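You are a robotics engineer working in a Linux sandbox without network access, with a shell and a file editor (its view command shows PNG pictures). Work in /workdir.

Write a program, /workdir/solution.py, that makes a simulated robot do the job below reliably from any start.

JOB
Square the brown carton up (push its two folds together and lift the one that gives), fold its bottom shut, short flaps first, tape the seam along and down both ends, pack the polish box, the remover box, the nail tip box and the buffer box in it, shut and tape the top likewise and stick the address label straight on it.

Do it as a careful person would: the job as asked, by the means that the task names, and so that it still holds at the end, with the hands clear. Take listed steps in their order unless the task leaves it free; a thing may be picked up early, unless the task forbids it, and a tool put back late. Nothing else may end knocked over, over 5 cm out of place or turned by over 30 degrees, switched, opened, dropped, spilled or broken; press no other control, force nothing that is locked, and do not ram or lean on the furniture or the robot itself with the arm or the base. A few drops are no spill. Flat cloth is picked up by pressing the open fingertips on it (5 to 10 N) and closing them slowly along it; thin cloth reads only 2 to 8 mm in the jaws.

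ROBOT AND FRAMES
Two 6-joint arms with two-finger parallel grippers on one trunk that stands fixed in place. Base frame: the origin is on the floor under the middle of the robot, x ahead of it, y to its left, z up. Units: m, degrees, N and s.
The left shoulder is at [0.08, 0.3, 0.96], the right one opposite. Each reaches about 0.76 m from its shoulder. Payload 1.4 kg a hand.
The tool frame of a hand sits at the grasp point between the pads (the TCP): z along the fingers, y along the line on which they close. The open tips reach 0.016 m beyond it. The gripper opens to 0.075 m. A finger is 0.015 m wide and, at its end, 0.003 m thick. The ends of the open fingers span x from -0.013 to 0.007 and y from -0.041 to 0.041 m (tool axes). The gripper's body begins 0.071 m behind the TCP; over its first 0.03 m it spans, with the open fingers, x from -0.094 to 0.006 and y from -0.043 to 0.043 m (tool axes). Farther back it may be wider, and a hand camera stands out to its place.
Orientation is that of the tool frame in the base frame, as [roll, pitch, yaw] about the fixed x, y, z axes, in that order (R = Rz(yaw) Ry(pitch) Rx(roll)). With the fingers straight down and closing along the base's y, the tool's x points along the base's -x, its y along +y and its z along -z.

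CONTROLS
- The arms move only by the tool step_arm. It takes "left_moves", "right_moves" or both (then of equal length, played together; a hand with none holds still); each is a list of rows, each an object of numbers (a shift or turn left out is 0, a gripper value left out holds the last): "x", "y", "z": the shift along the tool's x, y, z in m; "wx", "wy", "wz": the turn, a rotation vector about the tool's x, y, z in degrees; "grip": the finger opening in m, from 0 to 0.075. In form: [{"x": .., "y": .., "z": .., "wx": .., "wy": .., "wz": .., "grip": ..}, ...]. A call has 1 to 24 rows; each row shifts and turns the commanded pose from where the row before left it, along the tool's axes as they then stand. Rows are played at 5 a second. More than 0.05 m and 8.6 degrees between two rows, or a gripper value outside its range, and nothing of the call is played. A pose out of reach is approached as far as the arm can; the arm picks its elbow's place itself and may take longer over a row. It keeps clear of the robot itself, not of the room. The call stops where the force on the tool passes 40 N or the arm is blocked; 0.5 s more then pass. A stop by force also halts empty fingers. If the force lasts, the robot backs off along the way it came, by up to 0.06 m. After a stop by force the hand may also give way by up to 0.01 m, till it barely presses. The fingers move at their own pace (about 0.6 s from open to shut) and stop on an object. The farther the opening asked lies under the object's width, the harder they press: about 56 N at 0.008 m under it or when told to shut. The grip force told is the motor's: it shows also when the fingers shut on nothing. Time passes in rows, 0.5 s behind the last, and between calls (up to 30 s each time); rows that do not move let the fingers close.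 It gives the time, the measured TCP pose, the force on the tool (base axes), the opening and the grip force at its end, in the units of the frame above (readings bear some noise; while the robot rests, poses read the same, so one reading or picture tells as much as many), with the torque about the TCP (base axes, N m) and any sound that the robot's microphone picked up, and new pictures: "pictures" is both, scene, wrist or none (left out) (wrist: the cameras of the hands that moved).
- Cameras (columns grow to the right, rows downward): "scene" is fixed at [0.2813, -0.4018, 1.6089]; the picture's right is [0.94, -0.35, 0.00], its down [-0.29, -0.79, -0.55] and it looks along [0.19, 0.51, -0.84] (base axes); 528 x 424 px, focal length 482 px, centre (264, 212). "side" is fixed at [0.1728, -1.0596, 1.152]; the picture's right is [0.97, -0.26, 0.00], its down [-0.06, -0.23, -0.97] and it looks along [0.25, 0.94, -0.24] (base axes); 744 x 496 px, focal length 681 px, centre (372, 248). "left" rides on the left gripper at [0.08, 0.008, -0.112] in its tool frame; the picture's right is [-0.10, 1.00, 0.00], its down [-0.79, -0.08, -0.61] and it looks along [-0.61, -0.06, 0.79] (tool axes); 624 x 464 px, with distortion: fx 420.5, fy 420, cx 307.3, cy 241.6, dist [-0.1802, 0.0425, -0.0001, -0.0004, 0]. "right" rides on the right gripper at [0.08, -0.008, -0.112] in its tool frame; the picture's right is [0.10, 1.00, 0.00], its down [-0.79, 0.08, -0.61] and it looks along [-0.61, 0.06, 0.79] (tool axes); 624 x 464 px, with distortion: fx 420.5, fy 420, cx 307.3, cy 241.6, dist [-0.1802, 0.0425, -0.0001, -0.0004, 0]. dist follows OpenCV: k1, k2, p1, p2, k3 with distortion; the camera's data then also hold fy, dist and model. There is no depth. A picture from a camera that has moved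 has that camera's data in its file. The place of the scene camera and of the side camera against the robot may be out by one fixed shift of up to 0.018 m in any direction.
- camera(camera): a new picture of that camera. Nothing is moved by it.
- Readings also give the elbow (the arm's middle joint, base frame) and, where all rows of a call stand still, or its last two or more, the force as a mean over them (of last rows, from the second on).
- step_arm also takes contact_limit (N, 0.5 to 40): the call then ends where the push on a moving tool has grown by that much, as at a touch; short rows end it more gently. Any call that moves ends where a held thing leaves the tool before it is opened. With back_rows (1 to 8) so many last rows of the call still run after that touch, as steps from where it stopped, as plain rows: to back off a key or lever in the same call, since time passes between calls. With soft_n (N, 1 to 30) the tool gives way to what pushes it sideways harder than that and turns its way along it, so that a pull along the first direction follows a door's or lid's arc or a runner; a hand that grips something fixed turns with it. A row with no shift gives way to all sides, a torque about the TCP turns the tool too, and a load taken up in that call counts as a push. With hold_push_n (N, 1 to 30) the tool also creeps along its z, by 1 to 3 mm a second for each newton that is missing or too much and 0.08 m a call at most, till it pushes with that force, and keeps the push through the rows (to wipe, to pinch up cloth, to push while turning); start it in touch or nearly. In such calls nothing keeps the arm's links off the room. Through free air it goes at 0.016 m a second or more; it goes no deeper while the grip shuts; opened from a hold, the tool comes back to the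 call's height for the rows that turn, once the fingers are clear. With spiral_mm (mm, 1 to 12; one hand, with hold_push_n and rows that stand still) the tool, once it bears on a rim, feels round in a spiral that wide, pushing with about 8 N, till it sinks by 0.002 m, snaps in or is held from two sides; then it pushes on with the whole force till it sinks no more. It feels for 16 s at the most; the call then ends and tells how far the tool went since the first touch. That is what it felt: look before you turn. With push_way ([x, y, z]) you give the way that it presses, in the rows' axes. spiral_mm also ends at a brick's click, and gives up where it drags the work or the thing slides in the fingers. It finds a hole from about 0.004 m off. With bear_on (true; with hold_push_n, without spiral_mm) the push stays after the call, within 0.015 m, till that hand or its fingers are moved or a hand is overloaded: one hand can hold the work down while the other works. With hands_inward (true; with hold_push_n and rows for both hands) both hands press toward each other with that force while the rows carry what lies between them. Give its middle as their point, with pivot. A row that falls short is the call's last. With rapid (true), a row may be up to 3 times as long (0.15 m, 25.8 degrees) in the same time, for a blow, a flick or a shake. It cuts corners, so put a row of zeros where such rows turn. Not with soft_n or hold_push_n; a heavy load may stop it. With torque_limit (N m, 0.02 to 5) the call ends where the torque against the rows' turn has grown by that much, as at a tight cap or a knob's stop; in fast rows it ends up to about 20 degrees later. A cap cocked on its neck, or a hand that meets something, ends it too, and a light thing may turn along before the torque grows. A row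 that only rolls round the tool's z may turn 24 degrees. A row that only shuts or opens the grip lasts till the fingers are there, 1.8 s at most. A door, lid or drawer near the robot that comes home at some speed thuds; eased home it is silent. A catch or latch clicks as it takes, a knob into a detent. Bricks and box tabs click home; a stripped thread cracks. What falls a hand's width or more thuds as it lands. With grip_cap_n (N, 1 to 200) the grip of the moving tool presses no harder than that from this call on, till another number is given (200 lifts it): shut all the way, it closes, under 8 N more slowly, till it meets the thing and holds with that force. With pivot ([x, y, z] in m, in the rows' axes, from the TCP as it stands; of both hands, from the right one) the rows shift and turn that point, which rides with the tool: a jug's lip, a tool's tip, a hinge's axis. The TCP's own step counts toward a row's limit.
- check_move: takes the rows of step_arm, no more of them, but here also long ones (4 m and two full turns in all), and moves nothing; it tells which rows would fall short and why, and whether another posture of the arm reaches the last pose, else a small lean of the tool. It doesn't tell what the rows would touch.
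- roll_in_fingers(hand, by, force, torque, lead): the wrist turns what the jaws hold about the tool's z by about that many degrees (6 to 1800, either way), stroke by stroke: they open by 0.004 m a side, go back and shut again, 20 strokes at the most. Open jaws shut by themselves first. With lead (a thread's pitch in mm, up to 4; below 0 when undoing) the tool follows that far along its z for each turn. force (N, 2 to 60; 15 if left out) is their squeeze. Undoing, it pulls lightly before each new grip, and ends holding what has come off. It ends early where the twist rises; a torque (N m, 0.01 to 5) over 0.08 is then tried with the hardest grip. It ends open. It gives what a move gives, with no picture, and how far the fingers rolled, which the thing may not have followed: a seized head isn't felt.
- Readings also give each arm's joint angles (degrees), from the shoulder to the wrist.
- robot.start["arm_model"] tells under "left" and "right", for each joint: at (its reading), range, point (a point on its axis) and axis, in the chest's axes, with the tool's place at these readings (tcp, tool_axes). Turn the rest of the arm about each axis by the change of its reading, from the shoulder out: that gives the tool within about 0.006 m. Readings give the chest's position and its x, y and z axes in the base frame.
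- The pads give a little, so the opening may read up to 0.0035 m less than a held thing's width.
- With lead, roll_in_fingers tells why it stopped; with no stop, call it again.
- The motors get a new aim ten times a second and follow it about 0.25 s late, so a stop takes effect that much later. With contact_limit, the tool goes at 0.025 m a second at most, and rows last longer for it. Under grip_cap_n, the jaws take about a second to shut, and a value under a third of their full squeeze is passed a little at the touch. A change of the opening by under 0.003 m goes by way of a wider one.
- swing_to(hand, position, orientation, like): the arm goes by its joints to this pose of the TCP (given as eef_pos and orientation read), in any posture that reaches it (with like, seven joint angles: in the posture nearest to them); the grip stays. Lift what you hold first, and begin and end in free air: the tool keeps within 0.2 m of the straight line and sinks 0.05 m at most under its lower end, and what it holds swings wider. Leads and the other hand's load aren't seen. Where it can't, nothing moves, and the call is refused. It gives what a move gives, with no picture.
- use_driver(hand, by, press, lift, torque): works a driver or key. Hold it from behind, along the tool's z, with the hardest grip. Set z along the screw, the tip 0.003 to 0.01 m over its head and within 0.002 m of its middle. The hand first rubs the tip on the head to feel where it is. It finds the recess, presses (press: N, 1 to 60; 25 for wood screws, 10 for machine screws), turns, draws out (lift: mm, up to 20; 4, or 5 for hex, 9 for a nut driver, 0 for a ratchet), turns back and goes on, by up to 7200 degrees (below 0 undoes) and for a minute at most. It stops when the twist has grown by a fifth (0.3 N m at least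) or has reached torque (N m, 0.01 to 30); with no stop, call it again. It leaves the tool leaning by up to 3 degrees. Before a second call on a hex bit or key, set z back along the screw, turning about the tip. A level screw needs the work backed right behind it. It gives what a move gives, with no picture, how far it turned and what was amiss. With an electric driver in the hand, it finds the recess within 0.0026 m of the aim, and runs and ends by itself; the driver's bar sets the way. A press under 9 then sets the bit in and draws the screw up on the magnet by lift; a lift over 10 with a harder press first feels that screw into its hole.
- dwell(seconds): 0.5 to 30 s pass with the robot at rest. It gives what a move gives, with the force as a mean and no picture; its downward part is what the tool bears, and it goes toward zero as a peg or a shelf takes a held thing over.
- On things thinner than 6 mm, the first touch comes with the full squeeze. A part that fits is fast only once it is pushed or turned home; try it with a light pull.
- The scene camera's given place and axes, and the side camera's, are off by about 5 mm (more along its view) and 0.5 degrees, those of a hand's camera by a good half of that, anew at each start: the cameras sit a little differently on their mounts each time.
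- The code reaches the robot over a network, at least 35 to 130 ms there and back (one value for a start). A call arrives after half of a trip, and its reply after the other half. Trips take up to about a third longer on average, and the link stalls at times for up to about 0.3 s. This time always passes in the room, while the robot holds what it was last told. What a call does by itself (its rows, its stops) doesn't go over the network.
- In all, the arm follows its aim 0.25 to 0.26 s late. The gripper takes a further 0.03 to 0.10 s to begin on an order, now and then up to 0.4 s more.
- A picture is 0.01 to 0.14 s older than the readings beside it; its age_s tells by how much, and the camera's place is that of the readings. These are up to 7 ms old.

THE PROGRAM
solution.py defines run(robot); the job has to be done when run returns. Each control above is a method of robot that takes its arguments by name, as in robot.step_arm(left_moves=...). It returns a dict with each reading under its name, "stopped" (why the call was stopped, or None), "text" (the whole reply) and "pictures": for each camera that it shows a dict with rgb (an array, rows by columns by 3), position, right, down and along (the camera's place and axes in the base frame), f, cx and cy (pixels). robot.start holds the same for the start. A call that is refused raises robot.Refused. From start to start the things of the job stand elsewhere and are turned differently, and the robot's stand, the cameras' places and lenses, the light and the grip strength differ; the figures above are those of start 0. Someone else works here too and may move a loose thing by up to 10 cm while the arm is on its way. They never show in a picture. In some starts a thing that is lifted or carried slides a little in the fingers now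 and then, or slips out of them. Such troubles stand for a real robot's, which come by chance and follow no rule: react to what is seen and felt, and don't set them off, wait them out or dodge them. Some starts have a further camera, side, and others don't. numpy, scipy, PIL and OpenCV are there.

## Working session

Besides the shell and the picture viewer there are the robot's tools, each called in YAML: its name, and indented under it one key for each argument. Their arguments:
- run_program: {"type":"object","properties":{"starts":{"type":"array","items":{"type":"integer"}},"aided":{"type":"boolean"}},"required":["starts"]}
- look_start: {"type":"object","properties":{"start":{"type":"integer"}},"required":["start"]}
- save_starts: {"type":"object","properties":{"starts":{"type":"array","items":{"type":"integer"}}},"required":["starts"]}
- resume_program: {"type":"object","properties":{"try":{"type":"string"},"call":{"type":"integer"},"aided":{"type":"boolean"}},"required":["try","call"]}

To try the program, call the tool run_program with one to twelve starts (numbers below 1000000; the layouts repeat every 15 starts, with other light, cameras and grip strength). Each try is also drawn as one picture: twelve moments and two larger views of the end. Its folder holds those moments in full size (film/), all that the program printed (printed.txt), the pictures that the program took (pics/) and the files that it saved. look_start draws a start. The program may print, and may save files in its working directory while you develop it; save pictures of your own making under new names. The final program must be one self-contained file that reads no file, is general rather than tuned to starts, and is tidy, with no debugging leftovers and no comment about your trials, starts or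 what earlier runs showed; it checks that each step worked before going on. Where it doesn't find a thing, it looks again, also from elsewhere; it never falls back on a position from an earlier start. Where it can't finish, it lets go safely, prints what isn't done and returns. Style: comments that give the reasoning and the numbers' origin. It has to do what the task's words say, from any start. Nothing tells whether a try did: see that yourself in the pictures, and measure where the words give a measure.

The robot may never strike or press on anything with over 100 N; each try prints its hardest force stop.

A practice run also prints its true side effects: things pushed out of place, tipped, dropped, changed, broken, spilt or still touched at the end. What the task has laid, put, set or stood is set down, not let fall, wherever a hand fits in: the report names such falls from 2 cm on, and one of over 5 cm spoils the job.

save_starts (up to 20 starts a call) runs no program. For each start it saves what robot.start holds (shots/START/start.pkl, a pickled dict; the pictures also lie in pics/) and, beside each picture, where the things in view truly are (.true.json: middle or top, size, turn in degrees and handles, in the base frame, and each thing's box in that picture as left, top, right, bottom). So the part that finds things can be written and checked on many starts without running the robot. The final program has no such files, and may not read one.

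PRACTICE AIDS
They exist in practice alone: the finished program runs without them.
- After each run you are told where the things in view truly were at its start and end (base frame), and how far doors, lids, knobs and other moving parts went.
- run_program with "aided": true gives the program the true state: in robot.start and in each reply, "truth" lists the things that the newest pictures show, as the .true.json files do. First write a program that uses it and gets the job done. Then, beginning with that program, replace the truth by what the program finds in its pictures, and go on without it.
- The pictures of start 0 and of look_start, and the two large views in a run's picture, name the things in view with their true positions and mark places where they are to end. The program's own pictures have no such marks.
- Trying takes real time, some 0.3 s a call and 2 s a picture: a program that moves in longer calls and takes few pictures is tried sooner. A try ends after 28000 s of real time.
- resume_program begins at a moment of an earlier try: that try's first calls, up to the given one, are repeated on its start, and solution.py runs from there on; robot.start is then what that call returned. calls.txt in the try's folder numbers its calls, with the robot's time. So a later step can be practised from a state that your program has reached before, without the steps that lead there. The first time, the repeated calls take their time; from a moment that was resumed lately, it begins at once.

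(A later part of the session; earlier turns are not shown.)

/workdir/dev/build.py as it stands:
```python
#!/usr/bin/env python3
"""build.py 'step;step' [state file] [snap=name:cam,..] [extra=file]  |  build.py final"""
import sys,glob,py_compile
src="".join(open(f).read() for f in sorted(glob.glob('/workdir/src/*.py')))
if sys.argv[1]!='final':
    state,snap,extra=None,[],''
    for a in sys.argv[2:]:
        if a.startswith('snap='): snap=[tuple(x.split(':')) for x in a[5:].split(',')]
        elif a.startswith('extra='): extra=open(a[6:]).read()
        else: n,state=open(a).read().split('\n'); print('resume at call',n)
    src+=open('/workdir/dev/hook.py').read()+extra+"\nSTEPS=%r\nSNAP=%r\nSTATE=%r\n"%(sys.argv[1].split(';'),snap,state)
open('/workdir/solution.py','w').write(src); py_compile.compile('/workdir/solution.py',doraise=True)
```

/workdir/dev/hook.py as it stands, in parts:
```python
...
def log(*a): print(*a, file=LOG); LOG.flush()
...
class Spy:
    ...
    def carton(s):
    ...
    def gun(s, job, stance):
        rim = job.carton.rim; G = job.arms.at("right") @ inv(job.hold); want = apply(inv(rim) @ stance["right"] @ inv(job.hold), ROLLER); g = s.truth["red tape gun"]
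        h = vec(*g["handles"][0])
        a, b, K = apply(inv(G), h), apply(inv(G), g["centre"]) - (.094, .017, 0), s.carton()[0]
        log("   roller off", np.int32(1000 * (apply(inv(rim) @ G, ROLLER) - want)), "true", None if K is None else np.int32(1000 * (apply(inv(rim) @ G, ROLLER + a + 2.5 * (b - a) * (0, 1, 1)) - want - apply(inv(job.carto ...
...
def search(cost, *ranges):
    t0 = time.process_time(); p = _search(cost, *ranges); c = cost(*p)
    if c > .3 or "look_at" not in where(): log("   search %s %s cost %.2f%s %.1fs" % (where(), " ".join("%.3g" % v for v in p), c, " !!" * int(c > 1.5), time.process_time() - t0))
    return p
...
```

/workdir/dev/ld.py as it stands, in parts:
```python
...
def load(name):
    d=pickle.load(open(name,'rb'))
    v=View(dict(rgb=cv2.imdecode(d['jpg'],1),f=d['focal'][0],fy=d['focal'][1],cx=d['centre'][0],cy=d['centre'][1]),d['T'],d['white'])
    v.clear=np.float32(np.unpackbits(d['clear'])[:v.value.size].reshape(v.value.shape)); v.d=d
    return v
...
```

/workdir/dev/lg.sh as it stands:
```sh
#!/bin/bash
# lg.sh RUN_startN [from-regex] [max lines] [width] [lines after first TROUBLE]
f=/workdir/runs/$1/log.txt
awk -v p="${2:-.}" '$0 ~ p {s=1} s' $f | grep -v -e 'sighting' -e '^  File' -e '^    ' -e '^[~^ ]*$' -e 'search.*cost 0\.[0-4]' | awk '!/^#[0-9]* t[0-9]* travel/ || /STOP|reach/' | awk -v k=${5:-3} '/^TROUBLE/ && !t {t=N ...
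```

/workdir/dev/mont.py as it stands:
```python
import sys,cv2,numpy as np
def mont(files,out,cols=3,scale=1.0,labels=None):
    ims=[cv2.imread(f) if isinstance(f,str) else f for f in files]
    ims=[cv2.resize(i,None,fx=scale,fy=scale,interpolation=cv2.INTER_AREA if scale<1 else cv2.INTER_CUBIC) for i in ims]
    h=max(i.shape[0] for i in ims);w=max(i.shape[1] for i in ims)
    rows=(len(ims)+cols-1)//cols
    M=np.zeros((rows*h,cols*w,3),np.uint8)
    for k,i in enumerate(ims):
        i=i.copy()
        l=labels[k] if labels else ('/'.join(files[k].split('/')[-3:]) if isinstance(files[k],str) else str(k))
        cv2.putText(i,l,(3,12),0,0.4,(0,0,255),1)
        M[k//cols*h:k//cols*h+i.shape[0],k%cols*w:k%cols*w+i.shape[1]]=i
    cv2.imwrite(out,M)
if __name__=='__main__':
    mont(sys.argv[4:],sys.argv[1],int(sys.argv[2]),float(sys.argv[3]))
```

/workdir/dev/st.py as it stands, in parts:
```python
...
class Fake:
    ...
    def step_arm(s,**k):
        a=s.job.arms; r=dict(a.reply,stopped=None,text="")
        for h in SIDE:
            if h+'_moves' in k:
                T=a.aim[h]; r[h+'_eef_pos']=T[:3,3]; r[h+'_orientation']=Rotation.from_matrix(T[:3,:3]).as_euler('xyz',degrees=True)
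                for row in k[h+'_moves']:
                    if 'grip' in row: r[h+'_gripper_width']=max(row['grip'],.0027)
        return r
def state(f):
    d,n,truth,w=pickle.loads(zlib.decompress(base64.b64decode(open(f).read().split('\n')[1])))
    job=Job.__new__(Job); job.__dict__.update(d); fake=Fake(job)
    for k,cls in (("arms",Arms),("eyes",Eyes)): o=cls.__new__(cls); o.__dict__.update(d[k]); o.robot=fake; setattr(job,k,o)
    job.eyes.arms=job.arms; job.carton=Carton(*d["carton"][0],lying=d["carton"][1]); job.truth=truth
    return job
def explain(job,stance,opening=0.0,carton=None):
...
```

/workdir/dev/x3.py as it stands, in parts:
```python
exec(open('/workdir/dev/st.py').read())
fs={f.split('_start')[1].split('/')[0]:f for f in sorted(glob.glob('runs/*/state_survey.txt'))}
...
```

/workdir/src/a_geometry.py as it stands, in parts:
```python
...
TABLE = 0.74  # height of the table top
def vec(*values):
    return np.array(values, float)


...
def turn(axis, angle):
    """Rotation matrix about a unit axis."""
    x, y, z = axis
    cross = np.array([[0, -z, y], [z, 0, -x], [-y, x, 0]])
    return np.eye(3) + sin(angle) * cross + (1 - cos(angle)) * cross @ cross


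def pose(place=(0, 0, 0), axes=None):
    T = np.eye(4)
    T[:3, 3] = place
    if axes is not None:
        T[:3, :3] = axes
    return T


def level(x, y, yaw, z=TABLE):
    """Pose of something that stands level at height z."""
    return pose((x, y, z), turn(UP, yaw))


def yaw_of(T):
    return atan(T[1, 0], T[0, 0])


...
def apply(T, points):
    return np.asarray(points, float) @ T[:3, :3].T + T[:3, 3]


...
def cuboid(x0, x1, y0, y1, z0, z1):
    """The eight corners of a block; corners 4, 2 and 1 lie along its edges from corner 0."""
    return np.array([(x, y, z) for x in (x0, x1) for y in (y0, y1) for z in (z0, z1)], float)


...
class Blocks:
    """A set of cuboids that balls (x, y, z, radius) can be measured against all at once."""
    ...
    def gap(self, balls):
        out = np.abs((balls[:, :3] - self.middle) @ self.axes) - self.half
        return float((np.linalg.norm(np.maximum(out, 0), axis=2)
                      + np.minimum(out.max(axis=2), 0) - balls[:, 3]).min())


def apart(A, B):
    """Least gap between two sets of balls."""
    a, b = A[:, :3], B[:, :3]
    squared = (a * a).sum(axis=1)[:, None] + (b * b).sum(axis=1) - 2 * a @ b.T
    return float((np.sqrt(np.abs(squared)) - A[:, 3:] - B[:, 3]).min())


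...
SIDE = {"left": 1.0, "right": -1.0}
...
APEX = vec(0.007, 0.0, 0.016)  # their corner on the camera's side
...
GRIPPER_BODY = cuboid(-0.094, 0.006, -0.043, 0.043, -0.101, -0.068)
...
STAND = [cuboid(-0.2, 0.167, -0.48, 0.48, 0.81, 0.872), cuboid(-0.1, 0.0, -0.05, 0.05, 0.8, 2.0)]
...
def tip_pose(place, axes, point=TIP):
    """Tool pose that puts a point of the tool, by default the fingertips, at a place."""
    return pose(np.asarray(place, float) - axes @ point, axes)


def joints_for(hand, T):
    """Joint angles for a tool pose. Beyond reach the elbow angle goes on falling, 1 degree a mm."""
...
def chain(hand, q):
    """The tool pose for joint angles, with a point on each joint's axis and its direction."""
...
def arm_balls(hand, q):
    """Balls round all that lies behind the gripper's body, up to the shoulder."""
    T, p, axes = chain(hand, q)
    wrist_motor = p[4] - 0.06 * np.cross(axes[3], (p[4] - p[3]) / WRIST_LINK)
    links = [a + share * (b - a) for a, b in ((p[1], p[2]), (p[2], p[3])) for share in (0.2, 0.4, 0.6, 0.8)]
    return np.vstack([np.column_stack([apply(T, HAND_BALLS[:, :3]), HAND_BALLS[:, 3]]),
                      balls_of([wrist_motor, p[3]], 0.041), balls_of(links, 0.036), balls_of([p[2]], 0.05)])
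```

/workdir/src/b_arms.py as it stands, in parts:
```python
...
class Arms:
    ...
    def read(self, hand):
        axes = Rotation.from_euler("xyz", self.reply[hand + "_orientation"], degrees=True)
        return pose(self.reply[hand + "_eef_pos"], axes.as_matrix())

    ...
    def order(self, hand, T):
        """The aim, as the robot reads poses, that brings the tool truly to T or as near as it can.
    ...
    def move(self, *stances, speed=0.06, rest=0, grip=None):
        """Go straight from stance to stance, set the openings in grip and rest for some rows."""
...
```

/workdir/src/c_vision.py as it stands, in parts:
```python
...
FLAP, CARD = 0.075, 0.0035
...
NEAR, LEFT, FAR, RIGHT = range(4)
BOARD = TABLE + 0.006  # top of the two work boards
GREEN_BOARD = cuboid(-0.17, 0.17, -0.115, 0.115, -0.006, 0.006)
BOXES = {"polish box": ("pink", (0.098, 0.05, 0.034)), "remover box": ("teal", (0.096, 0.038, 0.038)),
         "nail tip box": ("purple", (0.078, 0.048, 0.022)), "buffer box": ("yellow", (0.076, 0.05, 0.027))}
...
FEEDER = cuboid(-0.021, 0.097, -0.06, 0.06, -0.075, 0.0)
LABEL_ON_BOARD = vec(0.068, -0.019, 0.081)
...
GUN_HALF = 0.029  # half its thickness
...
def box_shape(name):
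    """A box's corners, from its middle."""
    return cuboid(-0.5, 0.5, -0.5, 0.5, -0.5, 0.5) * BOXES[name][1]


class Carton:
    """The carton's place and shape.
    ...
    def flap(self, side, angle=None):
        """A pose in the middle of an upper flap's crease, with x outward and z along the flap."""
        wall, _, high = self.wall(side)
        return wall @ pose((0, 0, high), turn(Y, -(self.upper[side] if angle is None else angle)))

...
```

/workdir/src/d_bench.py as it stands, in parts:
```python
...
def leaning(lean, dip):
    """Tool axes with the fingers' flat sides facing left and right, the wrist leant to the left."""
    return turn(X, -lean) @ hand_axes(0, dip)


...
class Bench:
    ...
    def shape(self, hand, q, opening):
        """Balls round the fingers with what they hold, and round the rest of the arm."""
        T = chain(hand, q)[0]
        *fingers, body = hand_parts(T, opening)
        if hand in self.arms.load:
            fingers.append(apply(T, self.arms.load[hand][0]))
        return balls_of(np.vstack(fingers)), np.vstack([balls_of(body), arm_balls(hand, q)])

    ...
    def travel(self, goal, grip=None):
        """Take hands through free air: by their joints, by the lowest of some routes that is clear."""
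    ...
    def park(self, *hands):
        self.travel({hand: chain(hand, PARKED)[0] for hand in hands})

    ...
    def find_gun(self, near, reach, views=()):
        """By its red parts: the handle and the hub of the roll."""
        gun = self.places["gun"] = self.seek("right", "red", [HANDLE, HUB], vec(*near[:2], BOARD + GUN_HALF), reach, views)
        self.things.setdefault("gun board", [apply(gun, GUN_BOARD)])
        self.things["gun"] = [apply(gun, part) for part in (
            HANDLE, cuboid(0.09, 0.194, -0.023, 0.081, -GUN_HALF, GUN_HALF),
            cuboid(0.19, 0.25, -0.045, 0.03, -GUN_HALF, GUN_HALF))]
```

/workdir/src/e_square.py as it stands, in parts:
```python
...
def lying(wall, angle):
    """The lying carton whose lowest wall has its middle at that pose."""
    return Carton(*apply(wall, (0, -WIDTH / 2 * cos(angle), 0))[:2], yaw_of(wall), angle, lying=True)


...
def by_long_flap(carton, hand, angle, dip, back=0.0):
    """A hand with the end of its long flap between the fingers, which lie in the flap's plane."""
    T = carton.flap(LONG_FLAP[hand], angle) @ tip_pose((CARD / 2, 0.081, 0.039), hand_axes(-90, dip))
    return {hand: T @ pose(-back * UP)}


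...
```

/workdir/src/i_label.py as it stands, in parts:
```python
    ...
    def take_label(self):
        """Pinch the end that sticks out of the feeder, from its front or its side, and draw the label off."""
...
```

```bash
cd /workdir && dev/lg.sh 065_start2 '^#22[3-9]' 16 150 | grep -v search | grep -v roller; grep -e 'red m' runs/065_start2/log.txt | sed -n '5,14p' | sed -E 's/<[a-z_]+:[0-9]+//'| cut -c1-110; grep -n '^#59[4-7]' runs/065_start2/log.txt | cut -c1-120; ls runs/065_start2/film | tail -3
```

```text
#223 take_gun:1522 R[.418 -.496 .757] w70 
#224 take_gun:1523 R[.419 -.496 .756] w22 
#225 take_gun:1528 R[.44 -.498 .835] e[-112 3 -129] w4 STOP stopped in row 10 (right hand): the held thing left the tool; the commanded pose is now th
#226 take_gun:1528 R[.625 -.507 .996] | C[.43 -.053 .864] y-10 p90 w89 B90 
#227 take_gun:1529 R[.625 -.507 .996] 
#228 take_gun:1533 R[.633 -.509 1.059] e[1 0 -4] 
 fit48 measure_hold:1592 tape m0.00 .037 1.6 true (None, None)
 fit49 measure_hold:1592 tape m0.00 -.001 12.3 true (None, None)
#235 lay_tape:1677 R[.397 -.299 1.152] 
#236 steady:1655 L[.444 -.019 .968] e[5 -11 18] w52 
 fit50 fit_carton:860 card m0.86 .431 -.061 -12.4 -.5 2.5 true C[ .43 -.053 .864] y-10 p90 w89 B90
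#242 steady:1658 L[.38 -.009 .913] e[18 -20 42] F[0 1 14] | C[.43 -.053 .864] y-10 p90 w89 bB90 fB90 rB90 
#243 lay_tape:1680 R[.43 -.156 1.183] 
#244 roll:1613 R[.432 -.153 1.171] 
   fit40 seek:984 red m0.99 0.415 -0.494 -4.5 0.0s true ([0.428, -0.486, 0.775], -3.0)
   fit41 seek:984 red m1.00 0.428 -0.495 175.4 0.0s true ([0.428, -0.486, 0.775], -3.0)
   fit46 seek:984 red m0.98 0.415 -0.493 -3.6 0.0s true ([0.428, -0.486, 0.775], -3.0)
   fit47 seek:984 red m1.00 0.427 -0.493 176.0 0.0s true ([0.428, -0.486, 0.775], -3.0)
   fit51 seek:984 red m0.99 0.420 -0.518 5.5 0.0s true ([0.426, -0.51, 0.775], 8.0)
   fit52 seek:984 red m1.00 0.421 -0.518 -174.6 0.0s true ([0.426, -0.51, 0.775], 8.0)
   fit57 seek:984 red m0.97 0.409 -0.520 6.3 0.0s true ([0.426, -0.51, 0.775], 8.0)
   fit58 seek:984 red m1.00 0.424 -0.518 -173.7 0.0s true ([0.426, -0.51, 0.775], 8.0)
   fit62 seek:984 red m0.97 0.392 -0.494 -2.6 0.0s true ([0.408, -0.487, 0.775], -1.0)
   fit63 seek:984 red m1.00 0.407 -0.495 177.5 0.0s true ([0.408, -0.487, 0.775], -1.0)
723:#594 t1178 travel:803<look_at:838 L[.486 .166 .924] e[1 0 1] F[0 0 1] w75 
725:#596 t1182 travel:802<take_label:1871 L[.603 .182 .919] e[0 1 0] F[1 0 -1] w75 
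726:#597 t1185 travel:803<take_label:1871 L[.547 .228 .958] e[8 -24 137] F[-2 -2 -1] w30 STOP stopped in row 9 (left han
09_1031s.png
10_1058s.png
11_1185s.png
```

View /workdir/runs/065_start2/film.png

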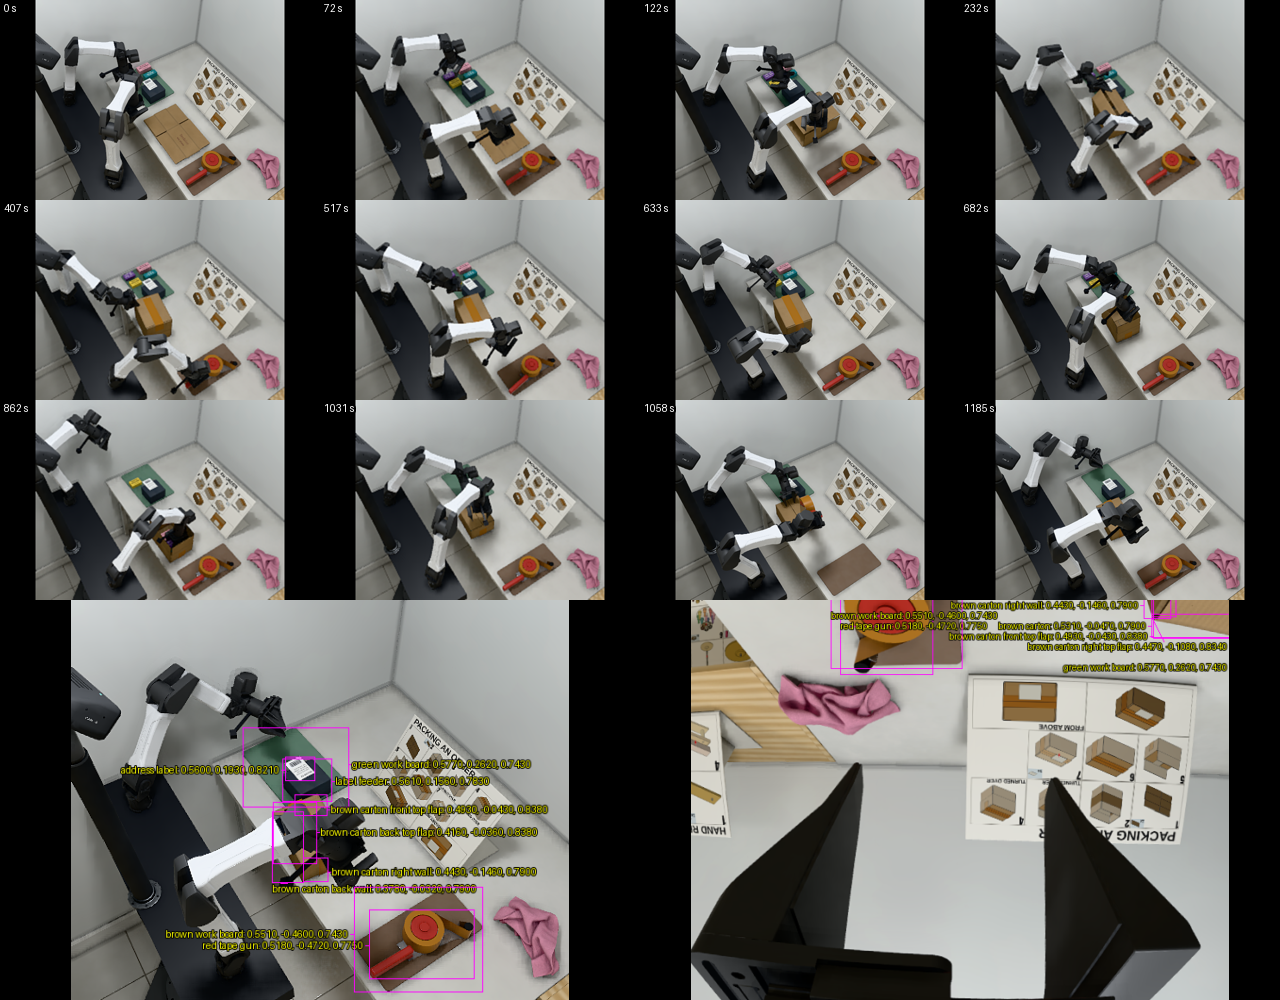

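```bash
cd /workdir && tail -2 runs/065_start2/calls.txt | cut -c1-300; cat > dev/x4.py <<'EOF'
exec(open('/workdir/dev/st.py').read())
job=state('/workdir/runs/065_start2/state_jobtape_seam.txt')
import glob
v=sorted(glob.glob('/workdir/runs/065_start2/view59*_left.pkl'))[-1]; d=pickle.load(open(v,'rb'))
a=job.arms
for h in SIDE:
    a.aim[h]=a.order(h,d['at'][h])
a.reply=a.robot.step_arm(left_moves=[{'grip':.075}],right_moves=[{}])
job.places['label']=level(.561,.184,-89.3,.821)
job.see_label=lambda:None
_p=a.play
def play(aims,grip):
    for x in aims: print(np.round(joints_for('left',x['left'])),np.round(x['left'][:3,3],3))
    print(); return _p(aims,grip)
a.play=play
try: job.take_label()
except Exception as e: print(repr(e))
EOF
dev/build.py final; cat dev/ld.py | head -5; python3 dev/x4.py
```

```text
596 1182.4 s step_arm
597 1184.8 s step_arm
"""offline: load src and saved views"""
import glob,pickle,sys
exec("".join(open(f).read() for f in sorted(glob.glob('/workdir/src/*.py'))))
np.set_printoptions(precision=3, suppress=True, linewidth=200)
def load(name):
[14. 43. 55. 72. 91. 29.] [0.494 0.17  0.93 ]
[13. 43. 58. 66. 87. 31.] [0.509 0.168 0.922]
[11. 43. 61. 60. 83. 33.] [0.523 0.166 0.916]
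[ 9. 42. 64. 55. 79. 35.] [0.537 0.165 0.912]
[ 7. 42. 67. 49. 75. 37.] [0.549 0.166 0.909]
[ 6. 42. 70. 43. 70. 40.] [0.561 0.168 0.908]
[ 4. 42. 72. 37. 66. 42.] [0.571 0.172 0.909]
[ 2. 41. 75. 31. 62. 44.] [0.579 0.176 0.91 ]
[ 0. 41. 78. 25. 58. 46.] [0.586 0.182 0.913]
[-1. 41. 81. 20. 54. 48.] [0.59  0.188 0.917]
[-3. 40. 84. 14. 49. 50.] [0.593 0.196 0.921]

[-5. 40. 87.  8. 45. 52.] [0.593 0.204 0.926]
[-7. 40. 89.  2. 41. 54.] [0.591 0.213 0.931]
[-8. 40. 92. -4. 37. 56.] [0.587 0.222 0.936]
[-10.  39.  95. -10.  33.  58.] [0.58  0.231 0.941]
[-12.  39.  98. -15.  28.  60.] [0.572 0.241 0.946]
[-14.  39. 101. -21.  24.  63.] [0.561 0.25  0.95 ]
[-15.  38. 104. -27.  20.  65.] [0.548 0.259 0.954]
[-17.  38. 106. -33.  16.  67.] [0.533 0.268 0.957]
[-17.  44. 106. -38.  16.  67.] [0.538 0.27  0.922]
[-17.  50. 105. -43.  16.  67.] [0.54  0.27  0.887]
[-17.  56. 104. -48.  16.  67.] [0.538 0.27  0.852]
[-17.  62. 103. -53.  16.  67.] [0.533 0.268 0.817]
[-17.  62. 103. -53.  16.  67.] [0.533 0.268 0.817]
[-17.  62. 103. -53.  16.  67.] [0.533 0.268 0.817]

AttributeError("'Fake' object has no attribute 'camera'")
```

```bash
cd /workdir && cat > dev/x5.py <<'EOF'
exec(open('/workdir/dev/ld.py').read())
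def selfgap(hand,q):
    b=arm_balls(hand,q); T=chain(hand,q)[0]
    return apart(b[3:7],b[7:]), Blocks([apply(T,GRIPPER_BODY)]).gap(b[7:])
for q in ([-12,39,98,-15,28,60],[-14,39,101,-21,24,63],[-15,38,104,-27,20,65],[-17,38,106,-33,16,67],[-17,62,103,-53,16,67],[-17,38,106,-33,8,67]):
    print(q,np.round(selfgap('left',vec(*q)),3))
for q4 in (3.5,15,25,35):
  print(q4,[round(1000*min(selfgap('left',vec(0,40,100,q3,q4,q5))[0] for q3 in range(-80,81,10))) for q5 in range(-110,111,20)])
EOF
python3 dev/x5.py; grep -A3 -n '^#595\|^#594' runs/065_start2/log.txt | cut -c1-150 | head -5
```

```text
[-12, 39, 98, -15, 28, 60] [0.03  0.025]
[-14, 39, 101, -21, 24, 63] [0.025 0.025]
[-15, 38, 104, -27, 20, 65] [0.021 0.025]
[-17, 38, 106, -33, 16, 67] [0.016 0.025]
[-17, 62, 103, -53, 16, 67] [0.016 0.025]
[-17, 38, 106, -33, 8, 67] [0.008 0.025]
3.5 [27, 40, 52, 62, 63, 46, 9, -5, -6, -1, -6, -1]
15 [27, 40, 52, 62, 67, 51, 17, 7, 13, 14, 9, 14]
25 [27, 40, 52, 62, 68, 54, 24, 18, 24, 24, 21, 24]
35 [27, 40, 52, 62, 68, 56, 31, 29, 35, 33, 31, 27]
723:#594 t1178 travel:803<look_at:838 L[.486 .166 .924] e[1 0 1] F[0 0 1] w75 
724-   fit103 find_label:1024<see_label:1845 white m0.94 0.561 0.184 -89.3 0.1s true ([0.56, 0.193, 0.821], -178.0)
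725-#596 t1182 travel:802<take_label:1871 L[.603 .182 .919] e[0 1 0] F[1 0 -1] w75 
726-#597 t1185 travel:803<take_label:1871 L[.547 .228 .958] e[8 -24 137] F[-2 -2 -1] w30 STOP stopped in row 9 (left hand): the arm was blocked; the c
```

```bash
cd /workdir && python3 -c "
import cv2
im=cv2.imread('runs/065_start2/film/11_1185s.png');print(im.shape)
h,w=im.shape[:2]
c=im[int(.1*h):int(.42*h),int(.15*w):int(.52*w)]
cv2.imwrite('v/a.png',cv2.resize(c,None,fx=3.5,fy=3.5,interpolation=cv2.INTER_CUBIC))"; grep -l 'blocked' runs/*/log.txt runs/*/printed.txt 2>/dev/null
```

```text
(400, 640, 3)
runs/052_start3/log.txt
runs/053_start0/log.txt
runs/058_start0/log.txt
runs/065_start2/log.txt
runs/029_start0/printed.txt
runs/052_start3/printed.txt
runs/058_start0/printed.txt
runs/065_start2/printed.txt
```

View /workdir/v/a.png

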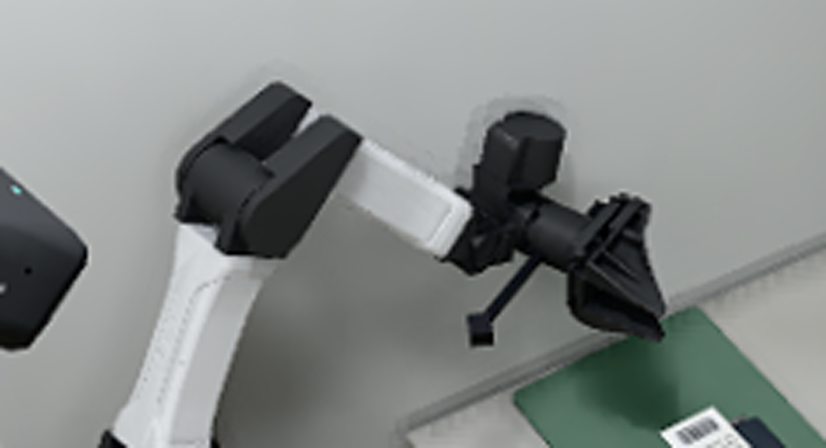

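```bash
cd /workdir && cat > dev/e18.py <<'EOF'

def probe(job):
    a=job.arms; job.park("left","right")
    for q3,q5 in ((-35,67),(-35,45),(-35,25),(-35,90),(-35,110),(10,67),(10,90),(10,45),(-65,67),(-65,90),(-35,-70)):
        P=lambda q4: chain("left",vec(-5,10,100,q3,q4,q5))[0]
        job.travel({"left":P(50)}); why=""
        try: a.move(*[{"left":P(q4)} for q4 in range(46,3,-3)],speed=0.1,rest=2)
        except Trouble as e: why=str(e)[:70]
        log("@",q3,q5,a.reply["left_joint angles"][4:],a.reply["left_wrist_torque"],why,[l[:150] for l in a.reply["text"].split("\n") if "reach" in l or "itself" in l])
        a.move({"left":P(40)})
EOF
dev/build.py 'probe(job)' extra=dev/e18.py
```

```text
(no output)
```

run_program:
  starts: [2]
  aided: true

```text
start 2: the program ran to its end; ended at 111 s after 35 calls; force stops 0; side effects: none; picture: runs/066_start2/film.png
truly, at the start (base frame, m): brown carton middle [0.525, -0.09, 0.742], turned -90.0 degrees; polish box middle [0.627, 0.389, 0.763], turned -178.0 degrees; brown carton inside top [0.482, -0.09, 0.818], turned -90.0 degrees; remover box middle [0.63, 0.306, 0.765], turned -178.0 degrees; nail tip box middle [0.504, 0.384, 0.757], turned -178.0 degrees; buffer box middle [0.507, 0.301, 0.759], turned -178.0 degrees; address label middle [0.56, 0.193, 0.821], turned -178.0 degrees; label feeder middle [0.561, 0.156, 0.783], turned -178.0 degrees; brown carton left bottom flap middle [0.442, -0.06, 0.748], turned to 0.0 degrees (shut 90.0, open 0.0); brown carton front bottom flap middle [0.438, -0.09, 0.742], turned to 0.0 degrees (shut 90.0, open 0.0); green work board middle [0.577, 0.262, 0.743], turned -178.0 degrees; brown carton back bottom flap middle [0.438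, -0.24, 0.751], turned to 0.0 degrees (shut 90.0, open 0.0); brown carton left wall middle [0.525, -0.06, 0.748], turned to 2.0 degrees (shut 90.0, open 0.0); brown carton right bottom flap middle [0.442, -0.27, 0.744], turned to -0.0 degrees (shut 90.0, open 0.0); brown carton back wall middle [0.525, -0.24, 0.751], turned to 178.0 degrees (shut 90.0, open 0.0); brown carton left top flap middle [0.607, -0.06, 0.748], turned to 0.0 degrees (shut 90.0, open 0.0)
truly, at the end (base frame, m): brown carton middle [0.525, -0.09, 0.742], turned -90.0 degrees; polish box middle [0.627, 0.389, 0.763], turned -178.0 degrees; brown carton inside top [0.482, -0.09, 0.818], turned -90.0 degrees; remover box middle [0.63, 0.306, 0.765], turned -178.0 degrees; nail tip box middle [0.504, 0.384, 0.757], turned -178.0 degrees; buffer box middle [0.507, 0.301, 0.759], turned -178.0 degrees; address label middle [0.56, 0.193, 0.821], turned -178.0 degrees; brown carton right bottom flap middle [0.442, -0.27, 0.744], turned to -0.0 degrees (shut 90.0, open 0.0); brown carton back bottom flap middle [0.438, -0.24, 0.751], turned to 0.0 degrees (shut 90.0, open 0.0); red tape gun middle [0.534, -0.454, 0.775], turned 0.0 degrees; brown carton right wall middle [0.525, -0.27, 0.744], turned to 2.0 degrees (shut 90.0, open 0.0); brown carton back wall middle [0.525, -0.24, 0.751], turned to 178.0 degrees (shut 90.0, open 0.0); brown work board middle [0.55, -0.46, 0.743], turned -90.0 degrees
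truly, parts that move: brown carton left bottom flap turns from 90 (shut) to 0 (open) degrees: 0 at the start, 0 to 0 on the way, 0 at the end; brown carton front bottom flap turns from 90 (shut) to 0 (open) degrees: 0 at the start, 0 to 0 on the way, 0 at the end; brown carton back bottom flap turns from 90 (shut) to 0 (open) degrees: 0 at the start, 0 to 0 on the way, 0 at the end; brown carton left wall turns from 90 (shut) to 0 (open) degrees: 2 at the start, 2 to 2 on the way, 2 at the end; brown carton right bottom flap turns from 90 (shut) to 0 (open) degrees: -0 at the start, -0 to -0 on the way, -0 at the end; brown carton back wall turns from 90 (shut) to 0 (open) degrees: 178 at the start, 178 to 178 on the way, 178 at the end; brown carton left top flap turns from 90 (shut) to 0 (open) degrees: 0 at the start, 0 to 0 on the way, 0 at the end; brown carton right wall turns from 90 (shut) to 0 (open) degrees: 2 at the start, 2 to 2 on the way, 2 at the end
FAILED probe(job) AttributeError("'NoneType' object has no attribute 'values'")
C[ 0.525 -0.164  0.746] y-0 p1 r-0 w2 bB0 rB-0
```

```bash
cd /workdir && grep '^@' runs/066_start2/log.txt | cut -c1-220
```

```text
@ -35 67 [-35.4, 4.3, 66.5] [-0.03, 0.01, 0.01]  []
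@ -35 45 [-35.2, 4.3, 45.1] [-0.02, 0.0, 0.03]  []
@ -35 25 [-34.0, 4.5, 24.0] [-0.03, 0.02, 0.01]  []
@ -35 90 [-33.4, 4.2, 88.9] [0.0, 0.03, 0.05]  []
@ -35 110 [-34.4, 4.2, 109.4] [0.05, 0.03, 0.01]  []
@ 10 67 [9.2, 4.5, 67.6] [0.01, -0.01, 0.01]  []
@ 10 90 [9.8, 4.2, 90.7] [0.0, 0.0, 0.01]  []
@ 10 45 [13.0, 4.6, 42.8] [-0.04, -0.02, 0.01]  []
@ -65 67 [-59.2, 4.4, 62.5] [0.0, 0.03, 0.03]  []
@ -65 90 [-57.6, 4.1, 84.0] [-0.01, 0.02, 0.01]  []
@ -35 -70 [-27.2, 4.2, -76.0] [0.01, 0.0, 0.0]  []
```

```bash
cd /workdir && grep -h '^#.*blocked' runs/052_start3/log.txt runs/053_start0/log.txt runs/058_start0/log.txt | cut -c1-170 | sed -E 's/\| C.*STOP/STOP/' | head -5; dev/lg.sh 065_start6 '== pack' 80 170 | grep -v search | tail -22 | head -16
```

```text
#123 t252 travel:760<lay_flat:1299 L[.512 -.044 1.06 ] e[58 -39 84] F[-1 0 7] w5 STOP stopped in row 6 (le
#168 t328 fold_short_flaps:1281<shut_flaps:1350 L[.337 .21 1.013] e[-8 15 59] F[0 0 0] w39 R[.14 .245 .941] e[-10 -5 33] F[-1 1 2] w40 | C[.277 .193 .865] y88 p89 r-19 w8
#203 t413 travel:765<put_gun_back:1465 R[.592 -.38 1.174] e[-6 -1 102] F[6 -3 4] w22 STOP stopped in row 13 (right hand): the arm was blocked; the commanded pose is now t
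#251 move_to_pack:1781 L[.361 -.141 .884] w30 R[.361 -.357 .882] w30 | C[.364 -.245 .79 ] y0 p-90 w89 bB90 lB90 rB90 
#252 move_to_pack:1782 L[.361 -.14 .935] F[-2 4 -1] w30 R[.361 -.357 .932] w30 
 fit53 fit_carton:860 card m0.91 .361 -.250 .3 .0 .4 3.9 2.2 true C[ .364 -.245 .79 ] y0 p-90 w89 bB90 lB90 rB90
 fit54 seek:984 pink m1.00 .378 .109 -15.2 true ([.382, .11, .763], -14.0)
#261 pick:1726 L[.379 .111 .766] w75 
#262 pick:1727 L[.379 .109 .766] w50 
#263 pick:1734 L[.376 .11 .814] w50 
#265 set_down:1745 L[.36 -.05 .762] F[-2 2 4] w50 
#266 set_down:1747 L[.359 -.05 .763] w64 
#267 set_down:1748 L[.361 -.051 .809] w64 
 fit55 seek:984 pink m1.00 .361 -.049 -9.9 true ([.364, -.046, .757], -9.0)
#271 pick:1726 R[.341 -.047 .758] w75 
#272 pick:1727 R[.341 -.047 .758] w50 
#273 pick:1734 R[.341 -.047 .805] e[2 -1 -4] w50 
#275 set_down:1745 R[.322 -.214 .772] e[-3 -1 4] F[0 0 9] w50 | C[.363 -.245 .79 ] y0 p-90 w89 B90 
#276 set_down:1747 R[.321 -.214 .772] e[-3 -1 4] F[1 0 8] w64 
```

```bash
cd /workdir && dev/lg.sh 065_start6 '^#277' 8 170 | grep -v search; grep -h 'is_inside.* \(pink\|teal\|purple\|yellow\)' runs/065_start[246]/log.txt | sed -E 's/<[a-z_]+:[0-9]+//' | cut -c1-110; python3 dev/mont.py v/a.png 1 1.0 runs/065_start6/fit057.jpg
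```

```text
#277 set_down:1748 R[.341 -.212 .95 ] w64 | C[.363 -.245 .79 ] y0 p-90 w89 bB90 lB90 
 fit56 fit_carton:860 card m0.94 .360 -.253 .4 -4.6 -2.8 3.5 2.8 true C[ .363 -.245 .79 ] y0 p-90 w89 bB90 lB90
 fit57 is_inside:1794 pink m0.12 .326 -.204 18.0 true ([.344, -.209, .764], 2.0)
TROUBLE seek:989 nothing pink of the right size was found
"<string>", line 1, in <module>
<run_path>.Trouble: nothing pink of the right size was found
   fit78 is_inside:1794 pink m0.80 0.435 -0.176 -0.4 0.1s true ([0.441, -0.172, 0.764], -179.0)
   fit82 is_inside:1794 teal m0.97 0.433 -0.256 3.0 0.1s true ([0.44, -0.247, 0.766], -179.0)
   fit86 is_inside:1794 purple m0.74 0.439 -0.251 -1.9 0.1s true ([0.446, -0.246, 0.796], -179.0)
   fit90 is_inside:1794 yellow m0.87 0.444 -0.179 0.0 0.1s true ([0.447, -0.174, 0.795], -179.0)
   fit55 is_inside:1794 pink m0.75 0.379 -0.147 -0.0 0.1s true ([0.381, -0.147, 0.764], -1.0)
   fit59 is_inside:1794 teal m0.98 0.377 -0.229 2.9 0.0s true ([0.38, -0.225, 0.766], -1.0)
   fit63 is_inside:1794 purple m0.51 0.384 -0.225 -7.2 0.1s true ([0.388, -0.226, 0.796], 0.0)
   fit67 is_inside:1794 yellow m0.75 0.388 -0.154 -1.4 0.1s true ([0.387, -0.153, 0.795], -1.0)
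   fit57 is_inside:1794 pink m0.12 0.326 -0.204 18.0 0.1s true ([0.344, -0.209, 0.764], 2.0)
```

View /workdir/v/a.png

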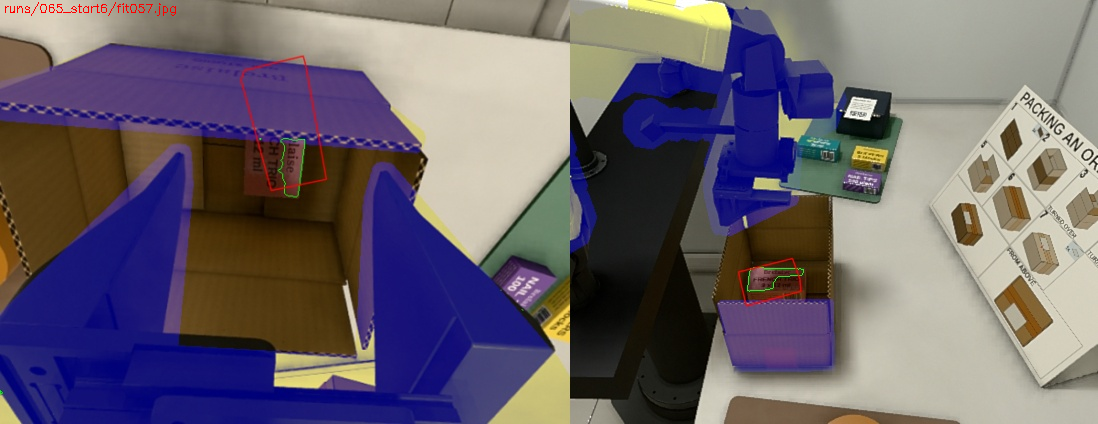

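```bash
cd /workdir && cat > dev/x6.py <<'EOF'
import re,sys,numpy as np
for run in sys.argv[1:]:
    print(run); groups=[];cur=None
    for l in open('/workdir/runs/%s/log.txt'%run):
        m=re.search(r'roll:\d+<lay_tape:(\d+)',l)
        if m:
            if cur is None or cur[0]!=m.group(1): cur=[m.group(1),[],0]; groups.append(cur)
            cur[2]+=l.count('rip')
        elif 'roller off' in l and 'None' not in l and 'stale' not in l: cur[1].append([int(x) for x in re.findall(r'-?\d+',l)])
        elif 'tape m' in l: groups.append(l.split('tape m')[1].split('true')[0][:17]); cur=None
    for g in groups:
        if isinstance(g,str): print('  fit',g,end='')
        elif len(g[1])>2:
            a=np.array(g[1]); print('\n   ',g[0],'n',len(a),'rips',g[2],'free t-b',a[0,3:]-a[0,:3],'pressed b',np.int32(np.median(a[2:,:3],0)),'t-b',np.int32(np.median(a[2:,3:]-a[2:,:3],0)),'last t',a[-1,3:],end='')
    print()
EOF
python3 dev/x6.py 065_start4 065_start6 061_start0;  python3 dev/x6.py 065_start2 | head -6 | cut -c1-120
```

```text
065_start4
  fit 0.84 -0.006 9.6 0  fit 0.84 -0.002 -0.7 
    1673 n 8 rips 6 free t-b [ 4 -3  2] pressed b [ 0  0 -7] t-b [1 0 6] last t [  5 -26 -21]
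    1676 n 5 rips 2 free t-b [ 3 -3  5] pressed b [-3  7  0] t-b [ 4 -7  1] last t [4 0 1]
    1682 n 9 rips 6 free t-b [-1  4 -1] pressed b [ 2 -1 -4] t-b [1 7 3] last t [-16  15  -9]
    1685 n 5 rips 2 free t-b [ -6   2 -15] pressed b [  0 -14  -4] t-b [-4 15 -1] last t [-4  3 -5]  fit 0.87 -0.006 8.0 0  fit 0.83 -0.000 -0.9 
    1673 n 8 rips 6 free t-b [ 2 -3  3] pressed b [-1  0 -9] t-b [2 2 9] last t [5 2 0]
    1676 n 5 rips 3 free t-b [ 4 -1  7] pressed b [-2  5  1] t-b [ 5 -5  4] last t [1 5 9]
    1682 n 9 rips 7 free t-b [ 0 -3  0] pressed b [ 1 -2 -6] t-b [ 4 -1  5] last t [ 4 -1  0]
    1685 n 5 rips 5 free t-b [ 3 -1 -3] pressed b [-3 -8 -2] t-b [-2  9  1] last t [-4  0 -1]
065_start6
  fit 0.67 -0.012 7.9 0  fit 0.80 -0.003 -0.2 
    1673 n 8 rips 5 free t-b [-3 -8  0] pressed b [ 0 -1 -7] t-b [-3 -4  6] last t [  0 -34 -26]
    1676 n 5 rips 3 free t-b [ 3 -4  7] pressed b [-1 12  3] t-b [  7 -12   1] last t [7 2 6]
    1682 n 9 rips 7 free t-b [-5 -4 -4] pressed b [ 1 -1 -2] t-b [-3 -2  1] last t [-1 -3 -1]
    1685 n 5 rips 3 free t-b [-5 -5 -3] pressed b [ 2 -5  0] t-b [-6  6  0] last t [-5  0  0]
061_start0
  fit 0.51 -0.011 8.6 0  fit 0.85 -0.002 -0.8 
    1666 n 8 rips 5 free t-b [  0 -12   5] pressed b [  0  -1 -10] t-b [-1 -6  9] last t [ -5 -35 -29]
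    1669 n 5 rips 2 free t-b [  2 -10   6] pressed b [-5 15  5] t-b [  2 -15   3] last t [-3  7 13]
    1675 n 9 rips 7 free t-b [-2 -7  5] pressed b [  1 -10 -11] t-b [ 1 -3 10] last t [  1 -14   0]
    1678 n 5 rips 3 free t-b [-1 -2  6] pressed b [ 2 -9  0] t-b [-4 10  9] last t [-2 -4  9]
065_start2
  fit 0.54 -0.006 9.9 0  fit 0.88 -0.007 -0.3 
    1673 n 8 rips 4 free t-b [ -2 -11   1] pressed b [ 0  0 -6] t-b [-1 -4  6] last t [  1 -39 -31]
    1676 n 5 rips 1 free t-b [ 4 -9  4] pressed b [-5 13  0] t-b [  5 -12   1] last t [0 1 1]
    1682 n 9 rips 7 free t-b [ -2 -15   0] pressed b [ 1 -6 -7] t-b [  1 -13   5] last t [  0 -19  -2]
    1685 n 5 rips 3 free t-b [ -1 -12   2] pressed b [  0 -22  -2] t-b [-2 24  3] last t [-2  1  1]  fit 0.00 0.037 1.6 
```

```bash
cd /workdir && grep -B4 -A4 -h 'choose.*cost 31.18' runs/065_start2/log.txt | sed -E 's/ [bflr][BT]-?[012]\b//g' | cut -c1-150; grep -h 'search shutting_spot' runs/065_start[246]/log.txt | cut -c1-130; cat dev/x3.py; ls shots/1; python3 -c "
import json,glob
for f in glob.glob('/workdir/shots/1/pics/*scene*.true.json'): print([ {k:v for k,v in t.items() if k!='box'} for t in (lambda d: d if isinstance(d,list) else d['things'])(json.load(open(f))) if 'gun' in t['name'] or 'board' in t['name']])"
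```

```text
#89 t164 fold_short_flaps:1395<shut_flaps:1469 L[.468 .004 .917] e[8 -4 9] F[-1 1 4] w39 R[.457 -.08 .915] e[8 1 8] F[1 0 5] w39 | C[.465 -.031 .864] 
#90 t165 fold_short_flaps:1398<shut_flaps:1469 L[.473 .035 .91 ] e[7 -6 9] F[0 0 3] w0 | C[.463 -.034 .864] y-5 p90 r0 w87 lB91 rB100 
#91 t167 fold_short_flaps:1399<shut_flaps:1469 R[.462 -.044 .921] e[2 -2 1] F[-1 -1 2] w75 | C[.464 -.035 .864] y-4 p90 r0 w87 lB91 rB97 
#92 t169 fold_short_flaps:1400<shut_flaps:1469 R[.463 -.04 .91 ] e[2 -3 3] F[-1 -2 3] w75 | C[.464 -.035 .864] y-4 p90 r0 w87 lB96 rB94 
   search choose:757<take_hold:1433 17.2 cost 31.18 !! 0.2s
TROUBLE choose:759<take_hold:1433 the hands can't get at the work
#93 t171 back_off:812<shut_flaps:1472 L[.472 .036 .909] e[0 -1 1] F[1 0 0] w0 R[.464 -.041 .91 ] e[1 -1 0] F[1 1 3] w75 
#94 t173 back_off:816<shut_flaps:1472 L[.448 .067 .976] e[1 1 0] F[-1 0 -1] w0 R[.429 -.039 .982] e[-1 -3 -2] F[0 0 -1] w75 | C[.442 -.032 .864] y-5 p
#95 t176 travel:802<look_at:838 L[.417 .108 1.108] e[3 -1 -1] F[0 0 -1] w0 R[.39 -.15 1.117] e[1 -2 -1] F[0 0 -2] w75 | C[.442 -.032 .864] y-5 p90 r-0
   search shutting_spot:1370<fold_short_flaps:1389 0.463 -0.0364 -7.58 9.06 0.371 cost 0.15 1.5s
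   search shutting_spot:1370<fold_short_flaps:1389 0.462 -0.0347 -7.93 29.9 3.2 cost 1.11 1.3s
   search shutting_spot:1370<fold_short_flaps:1389 0.436 -0.0168 -8.62 16.6 2.24 cost 0.01 1.2s
   search shutting_spot:1370<fold_short_flaps:1389 0.438 -0.00288 -10.5 19.6 7.53 cost 0.00 1.3s
   search shutting_spot:1370<fold_short_flaps:1389 0.382 -0.074 -16.5 26.9 18.3 cost 0.24 1.3s
exec(open('/workdir/dev/st.py').read())
fs={f.split('_start')[1].split('/')[0]:f for f in sorted(glob.glob('runs/*/state_survey.txt'))}
for n,f in fs.items():
  J=state(f); J.arms.rips=0; J.arms.load={}
  for legs in (0,90):
    J.carton=Carton(.4,0,0,90,0,0,0,0,*[legs]*4); t=time.time()
    sp=J.shutting_spot(); c=J.carton=J.carton.at(sp); out=[]
    for h in SIDE:
        cost,d=min((J.strain([by_long_flap(c,h,a,d) for a in (0,40,74)],J.blocks()),d) for d in range(-12,31,3))
        out.append('%.1f(%d) %s'%(cost,d,' | '.join(explain(J,by_long_flap(c,h,a,d)) for a in (0,74))))
    print(n,legs,'edge %.2f'%J.edge,c.values[:3],'crowd %.1f'%J.crowding(c),out,explain(J,rolling(c, gun_hold(-58), END + 0.016, 17, off=0.015)),'%.1fs'%(time.time()-t))
pics
start.pkl
[{'name': 'green work board', 'centre': [0.503, 0.196, 0.743], 'size': [0.23, 0.34, 0.006], 'yaw': 178.0, 'tilt': 0, 'foot_top_z': [0.74, 0.746]}]
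```

```bash
cd /workdir && cat >> dev/st.py <<'EOF'
import json
def layout(n):
    """ideal job after the survey, from the true places"""
    job=state('/workdir/runs/065_start4/state_survey.txt'); T={}
    for f in glob.glob('/workdir/shots/%d/pics/*.true.json'%n)+glob.glob('/workdir/shots/%d/pics/*.true.json'%(n+15)):
        d=json.load(open(f)); T.update({t['name']:t for t in (d if isinstance(d,list) else d['things'])})
    T.update({'red tape gun':dict(centre=g[:2]+[0],yaw=g[2]) for k,g in json.load(open('/workdir/dev/guns.json')).items() if int(k)==n})
    for h in SIDE: job.arms.offset[h]*=0
    c=T['brown carton']; job.carton=lying(level(*c['centre'][:2],c['yaw']+90),2); job.things={'stand':STAND}; job.places={}
    b=T['green work board']; board=level(*b['centre'][:2],b['yaw']+90); job.things['green board']=[apply(board,GREEN_BOARD)]
    for name,(x,y) in zip(BOXES,((-.125,.055),(-.042,.055),(-.125,-.068),(-.042,-.068))):
        job.places[name]=board@level(x,y,90,.006+BOXES[name][1][2]/2); job.things[name]=[apply(job.places[name],box_shape(name))]
    job.places['label']=board@pose(LABEL_ON_BOARD); job.things['feeder']=[apply(job.places['label'],FEEDER)]
    g=T['red tape gun']; gun=level(*g['centre'][:2],g['yaw'],BOARD+GUN_HALF)@pose((-.094,-.017,0))
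    job.seek=lambda *a:gun; job.find_gun(gun[:3,3],0); del job.seek
    job.edge=job.things["gun board"][0][:,0].mean()-.2
    job.things["leaflet"]=[apply(pose((job.edge+.385,job.carton.spot[1,3],TABLE),turn(Y,15)),cuboid(0,.1,-.3,.35,-.05,.28))]
    return job
EOF
echo '{"1":[0.538,-0.457,7],"2":[0.534,-0.454,0]}' > dev/guns.json
cat > dev/x7.py <<'EOF'
exec(open('/workdir/dev/st.py').read())
for n in range(15):
    try: J=layout(n); print(n,'edge %.3f'%J.edge,J.carton.values[:3],'gun',J.places['gun'][:2,3],'%.0f'%yaw_of(J.places['gun']),'label',J.places['label'][:2,3],'%.0f'%yaw_of(J.places['label']))
    except KeyError as e: print(n,e)
J=layout(2); c=J.carton=Carton(.463,-.036,-7.6,90,0,95,0,95,0,0,0,0)
s=-1; flap,corner=c.flap(RIGHT,97),APEX+s*.075/2*Y
R={'right':tip_pose(apply(flap,(CARD,.008*s,.0675)),c.rim[:3,:3]@leaning(0,54),corner)}
for a in (0,50): print(explain(J,R|by_long_flap(c,'left',a,17),.04,c))
print(explain(J,by_long_flap(c,'left',74,17),.04,c),'|',explain(J,by_long_flap(c,'left',0,17,.05),.04,c))
EOF
python3 dev/x7.py
```

```text
0 'red tape gun'
1 edge 0.354 [ 0.502 -0.179  2.   ] gun [ 0.447 -0.485] 7 label [0.482 0.129] -92
2 edge 0.350 [ 0.525 -0.165  0.   ] gun [ 0.44  -0.471] 0 label [0.56  0.193] -88
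3 'red tape gun'
4 'red tape gun'
5 'red tape gun'
6 'green work board'
7 'red tape gun'
8 'red tape gun'
9 'green work board'
10 'brown carton'
11 'green work board'
12 'red tape gun'
13 'red tape gun'
14 'red tape gun'
r arm4-carton 12; l q2=32
r arm4-carton 12
 | l q2=6; l q3=91
```

```bash
cd /workdir && dev/lg.sh 065_start4 '== stick_label' 60 150 | grep -e fit -e 'label off' ; python3 dev/mont.py v/a.png 2 0.9 runs/065_start4/fit084.jpg runs/065_start4/fit086.jpg
```

```text
 fit81 find_label:1024 white m0.92 .623 .300 12.1 true ([.629, .297, .821], -77.0)
 fit82 take_label:1872 white m0.20 .625 .330 11.6 true ([.629, .297, .821], -77.0)
 fit83 label_off:1886 white m0.95 .422 .038 -101.1 true ([.414, .043, .856], 172.0)
 fit84 fit_carton:860 card m0.99 .441 -.004 -11.3 true C[ .435 -.003 .79 ] y-11 p-90 w88 T90
 label off [.005 .007 . ] .14913175289354477
 fit85 label_off:1886 white m0.94 .430 .036 -103.0 true ([.422, .043, .856], 171.0)
 fit86 fit_carton:860 card m1.00 .442 -.005 -11.6 true C[ .435 -.003 .79 ] y-11 p-90 w88 T90
 label off [.005 .014 . ] -1.388152308827588
 fit87 label_off:1886 white m0.99 .416 .043 -102.1 true ([.409, .049, .855], 171.0)
 fit88 fit_carton:860 card m0.99 .442 -.005 -11.5 true C[ .435 -.003 .79 ] y-11 p-90 w88 T90
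 label off [ .001 -.001 . ] -.6071966700929101
 fit89 label_off:1886 white m1.00 .415 .048 -97.6 true ([.41, .05, .84], 172.0)
 fit90 fit_carton:860 card m0.99 .440 -.004 -10.5 true C[ .435 -.003 .79 ] y-10 p-90 w88 T90
 label off [-.004 . . ] 2.941787086763934
```

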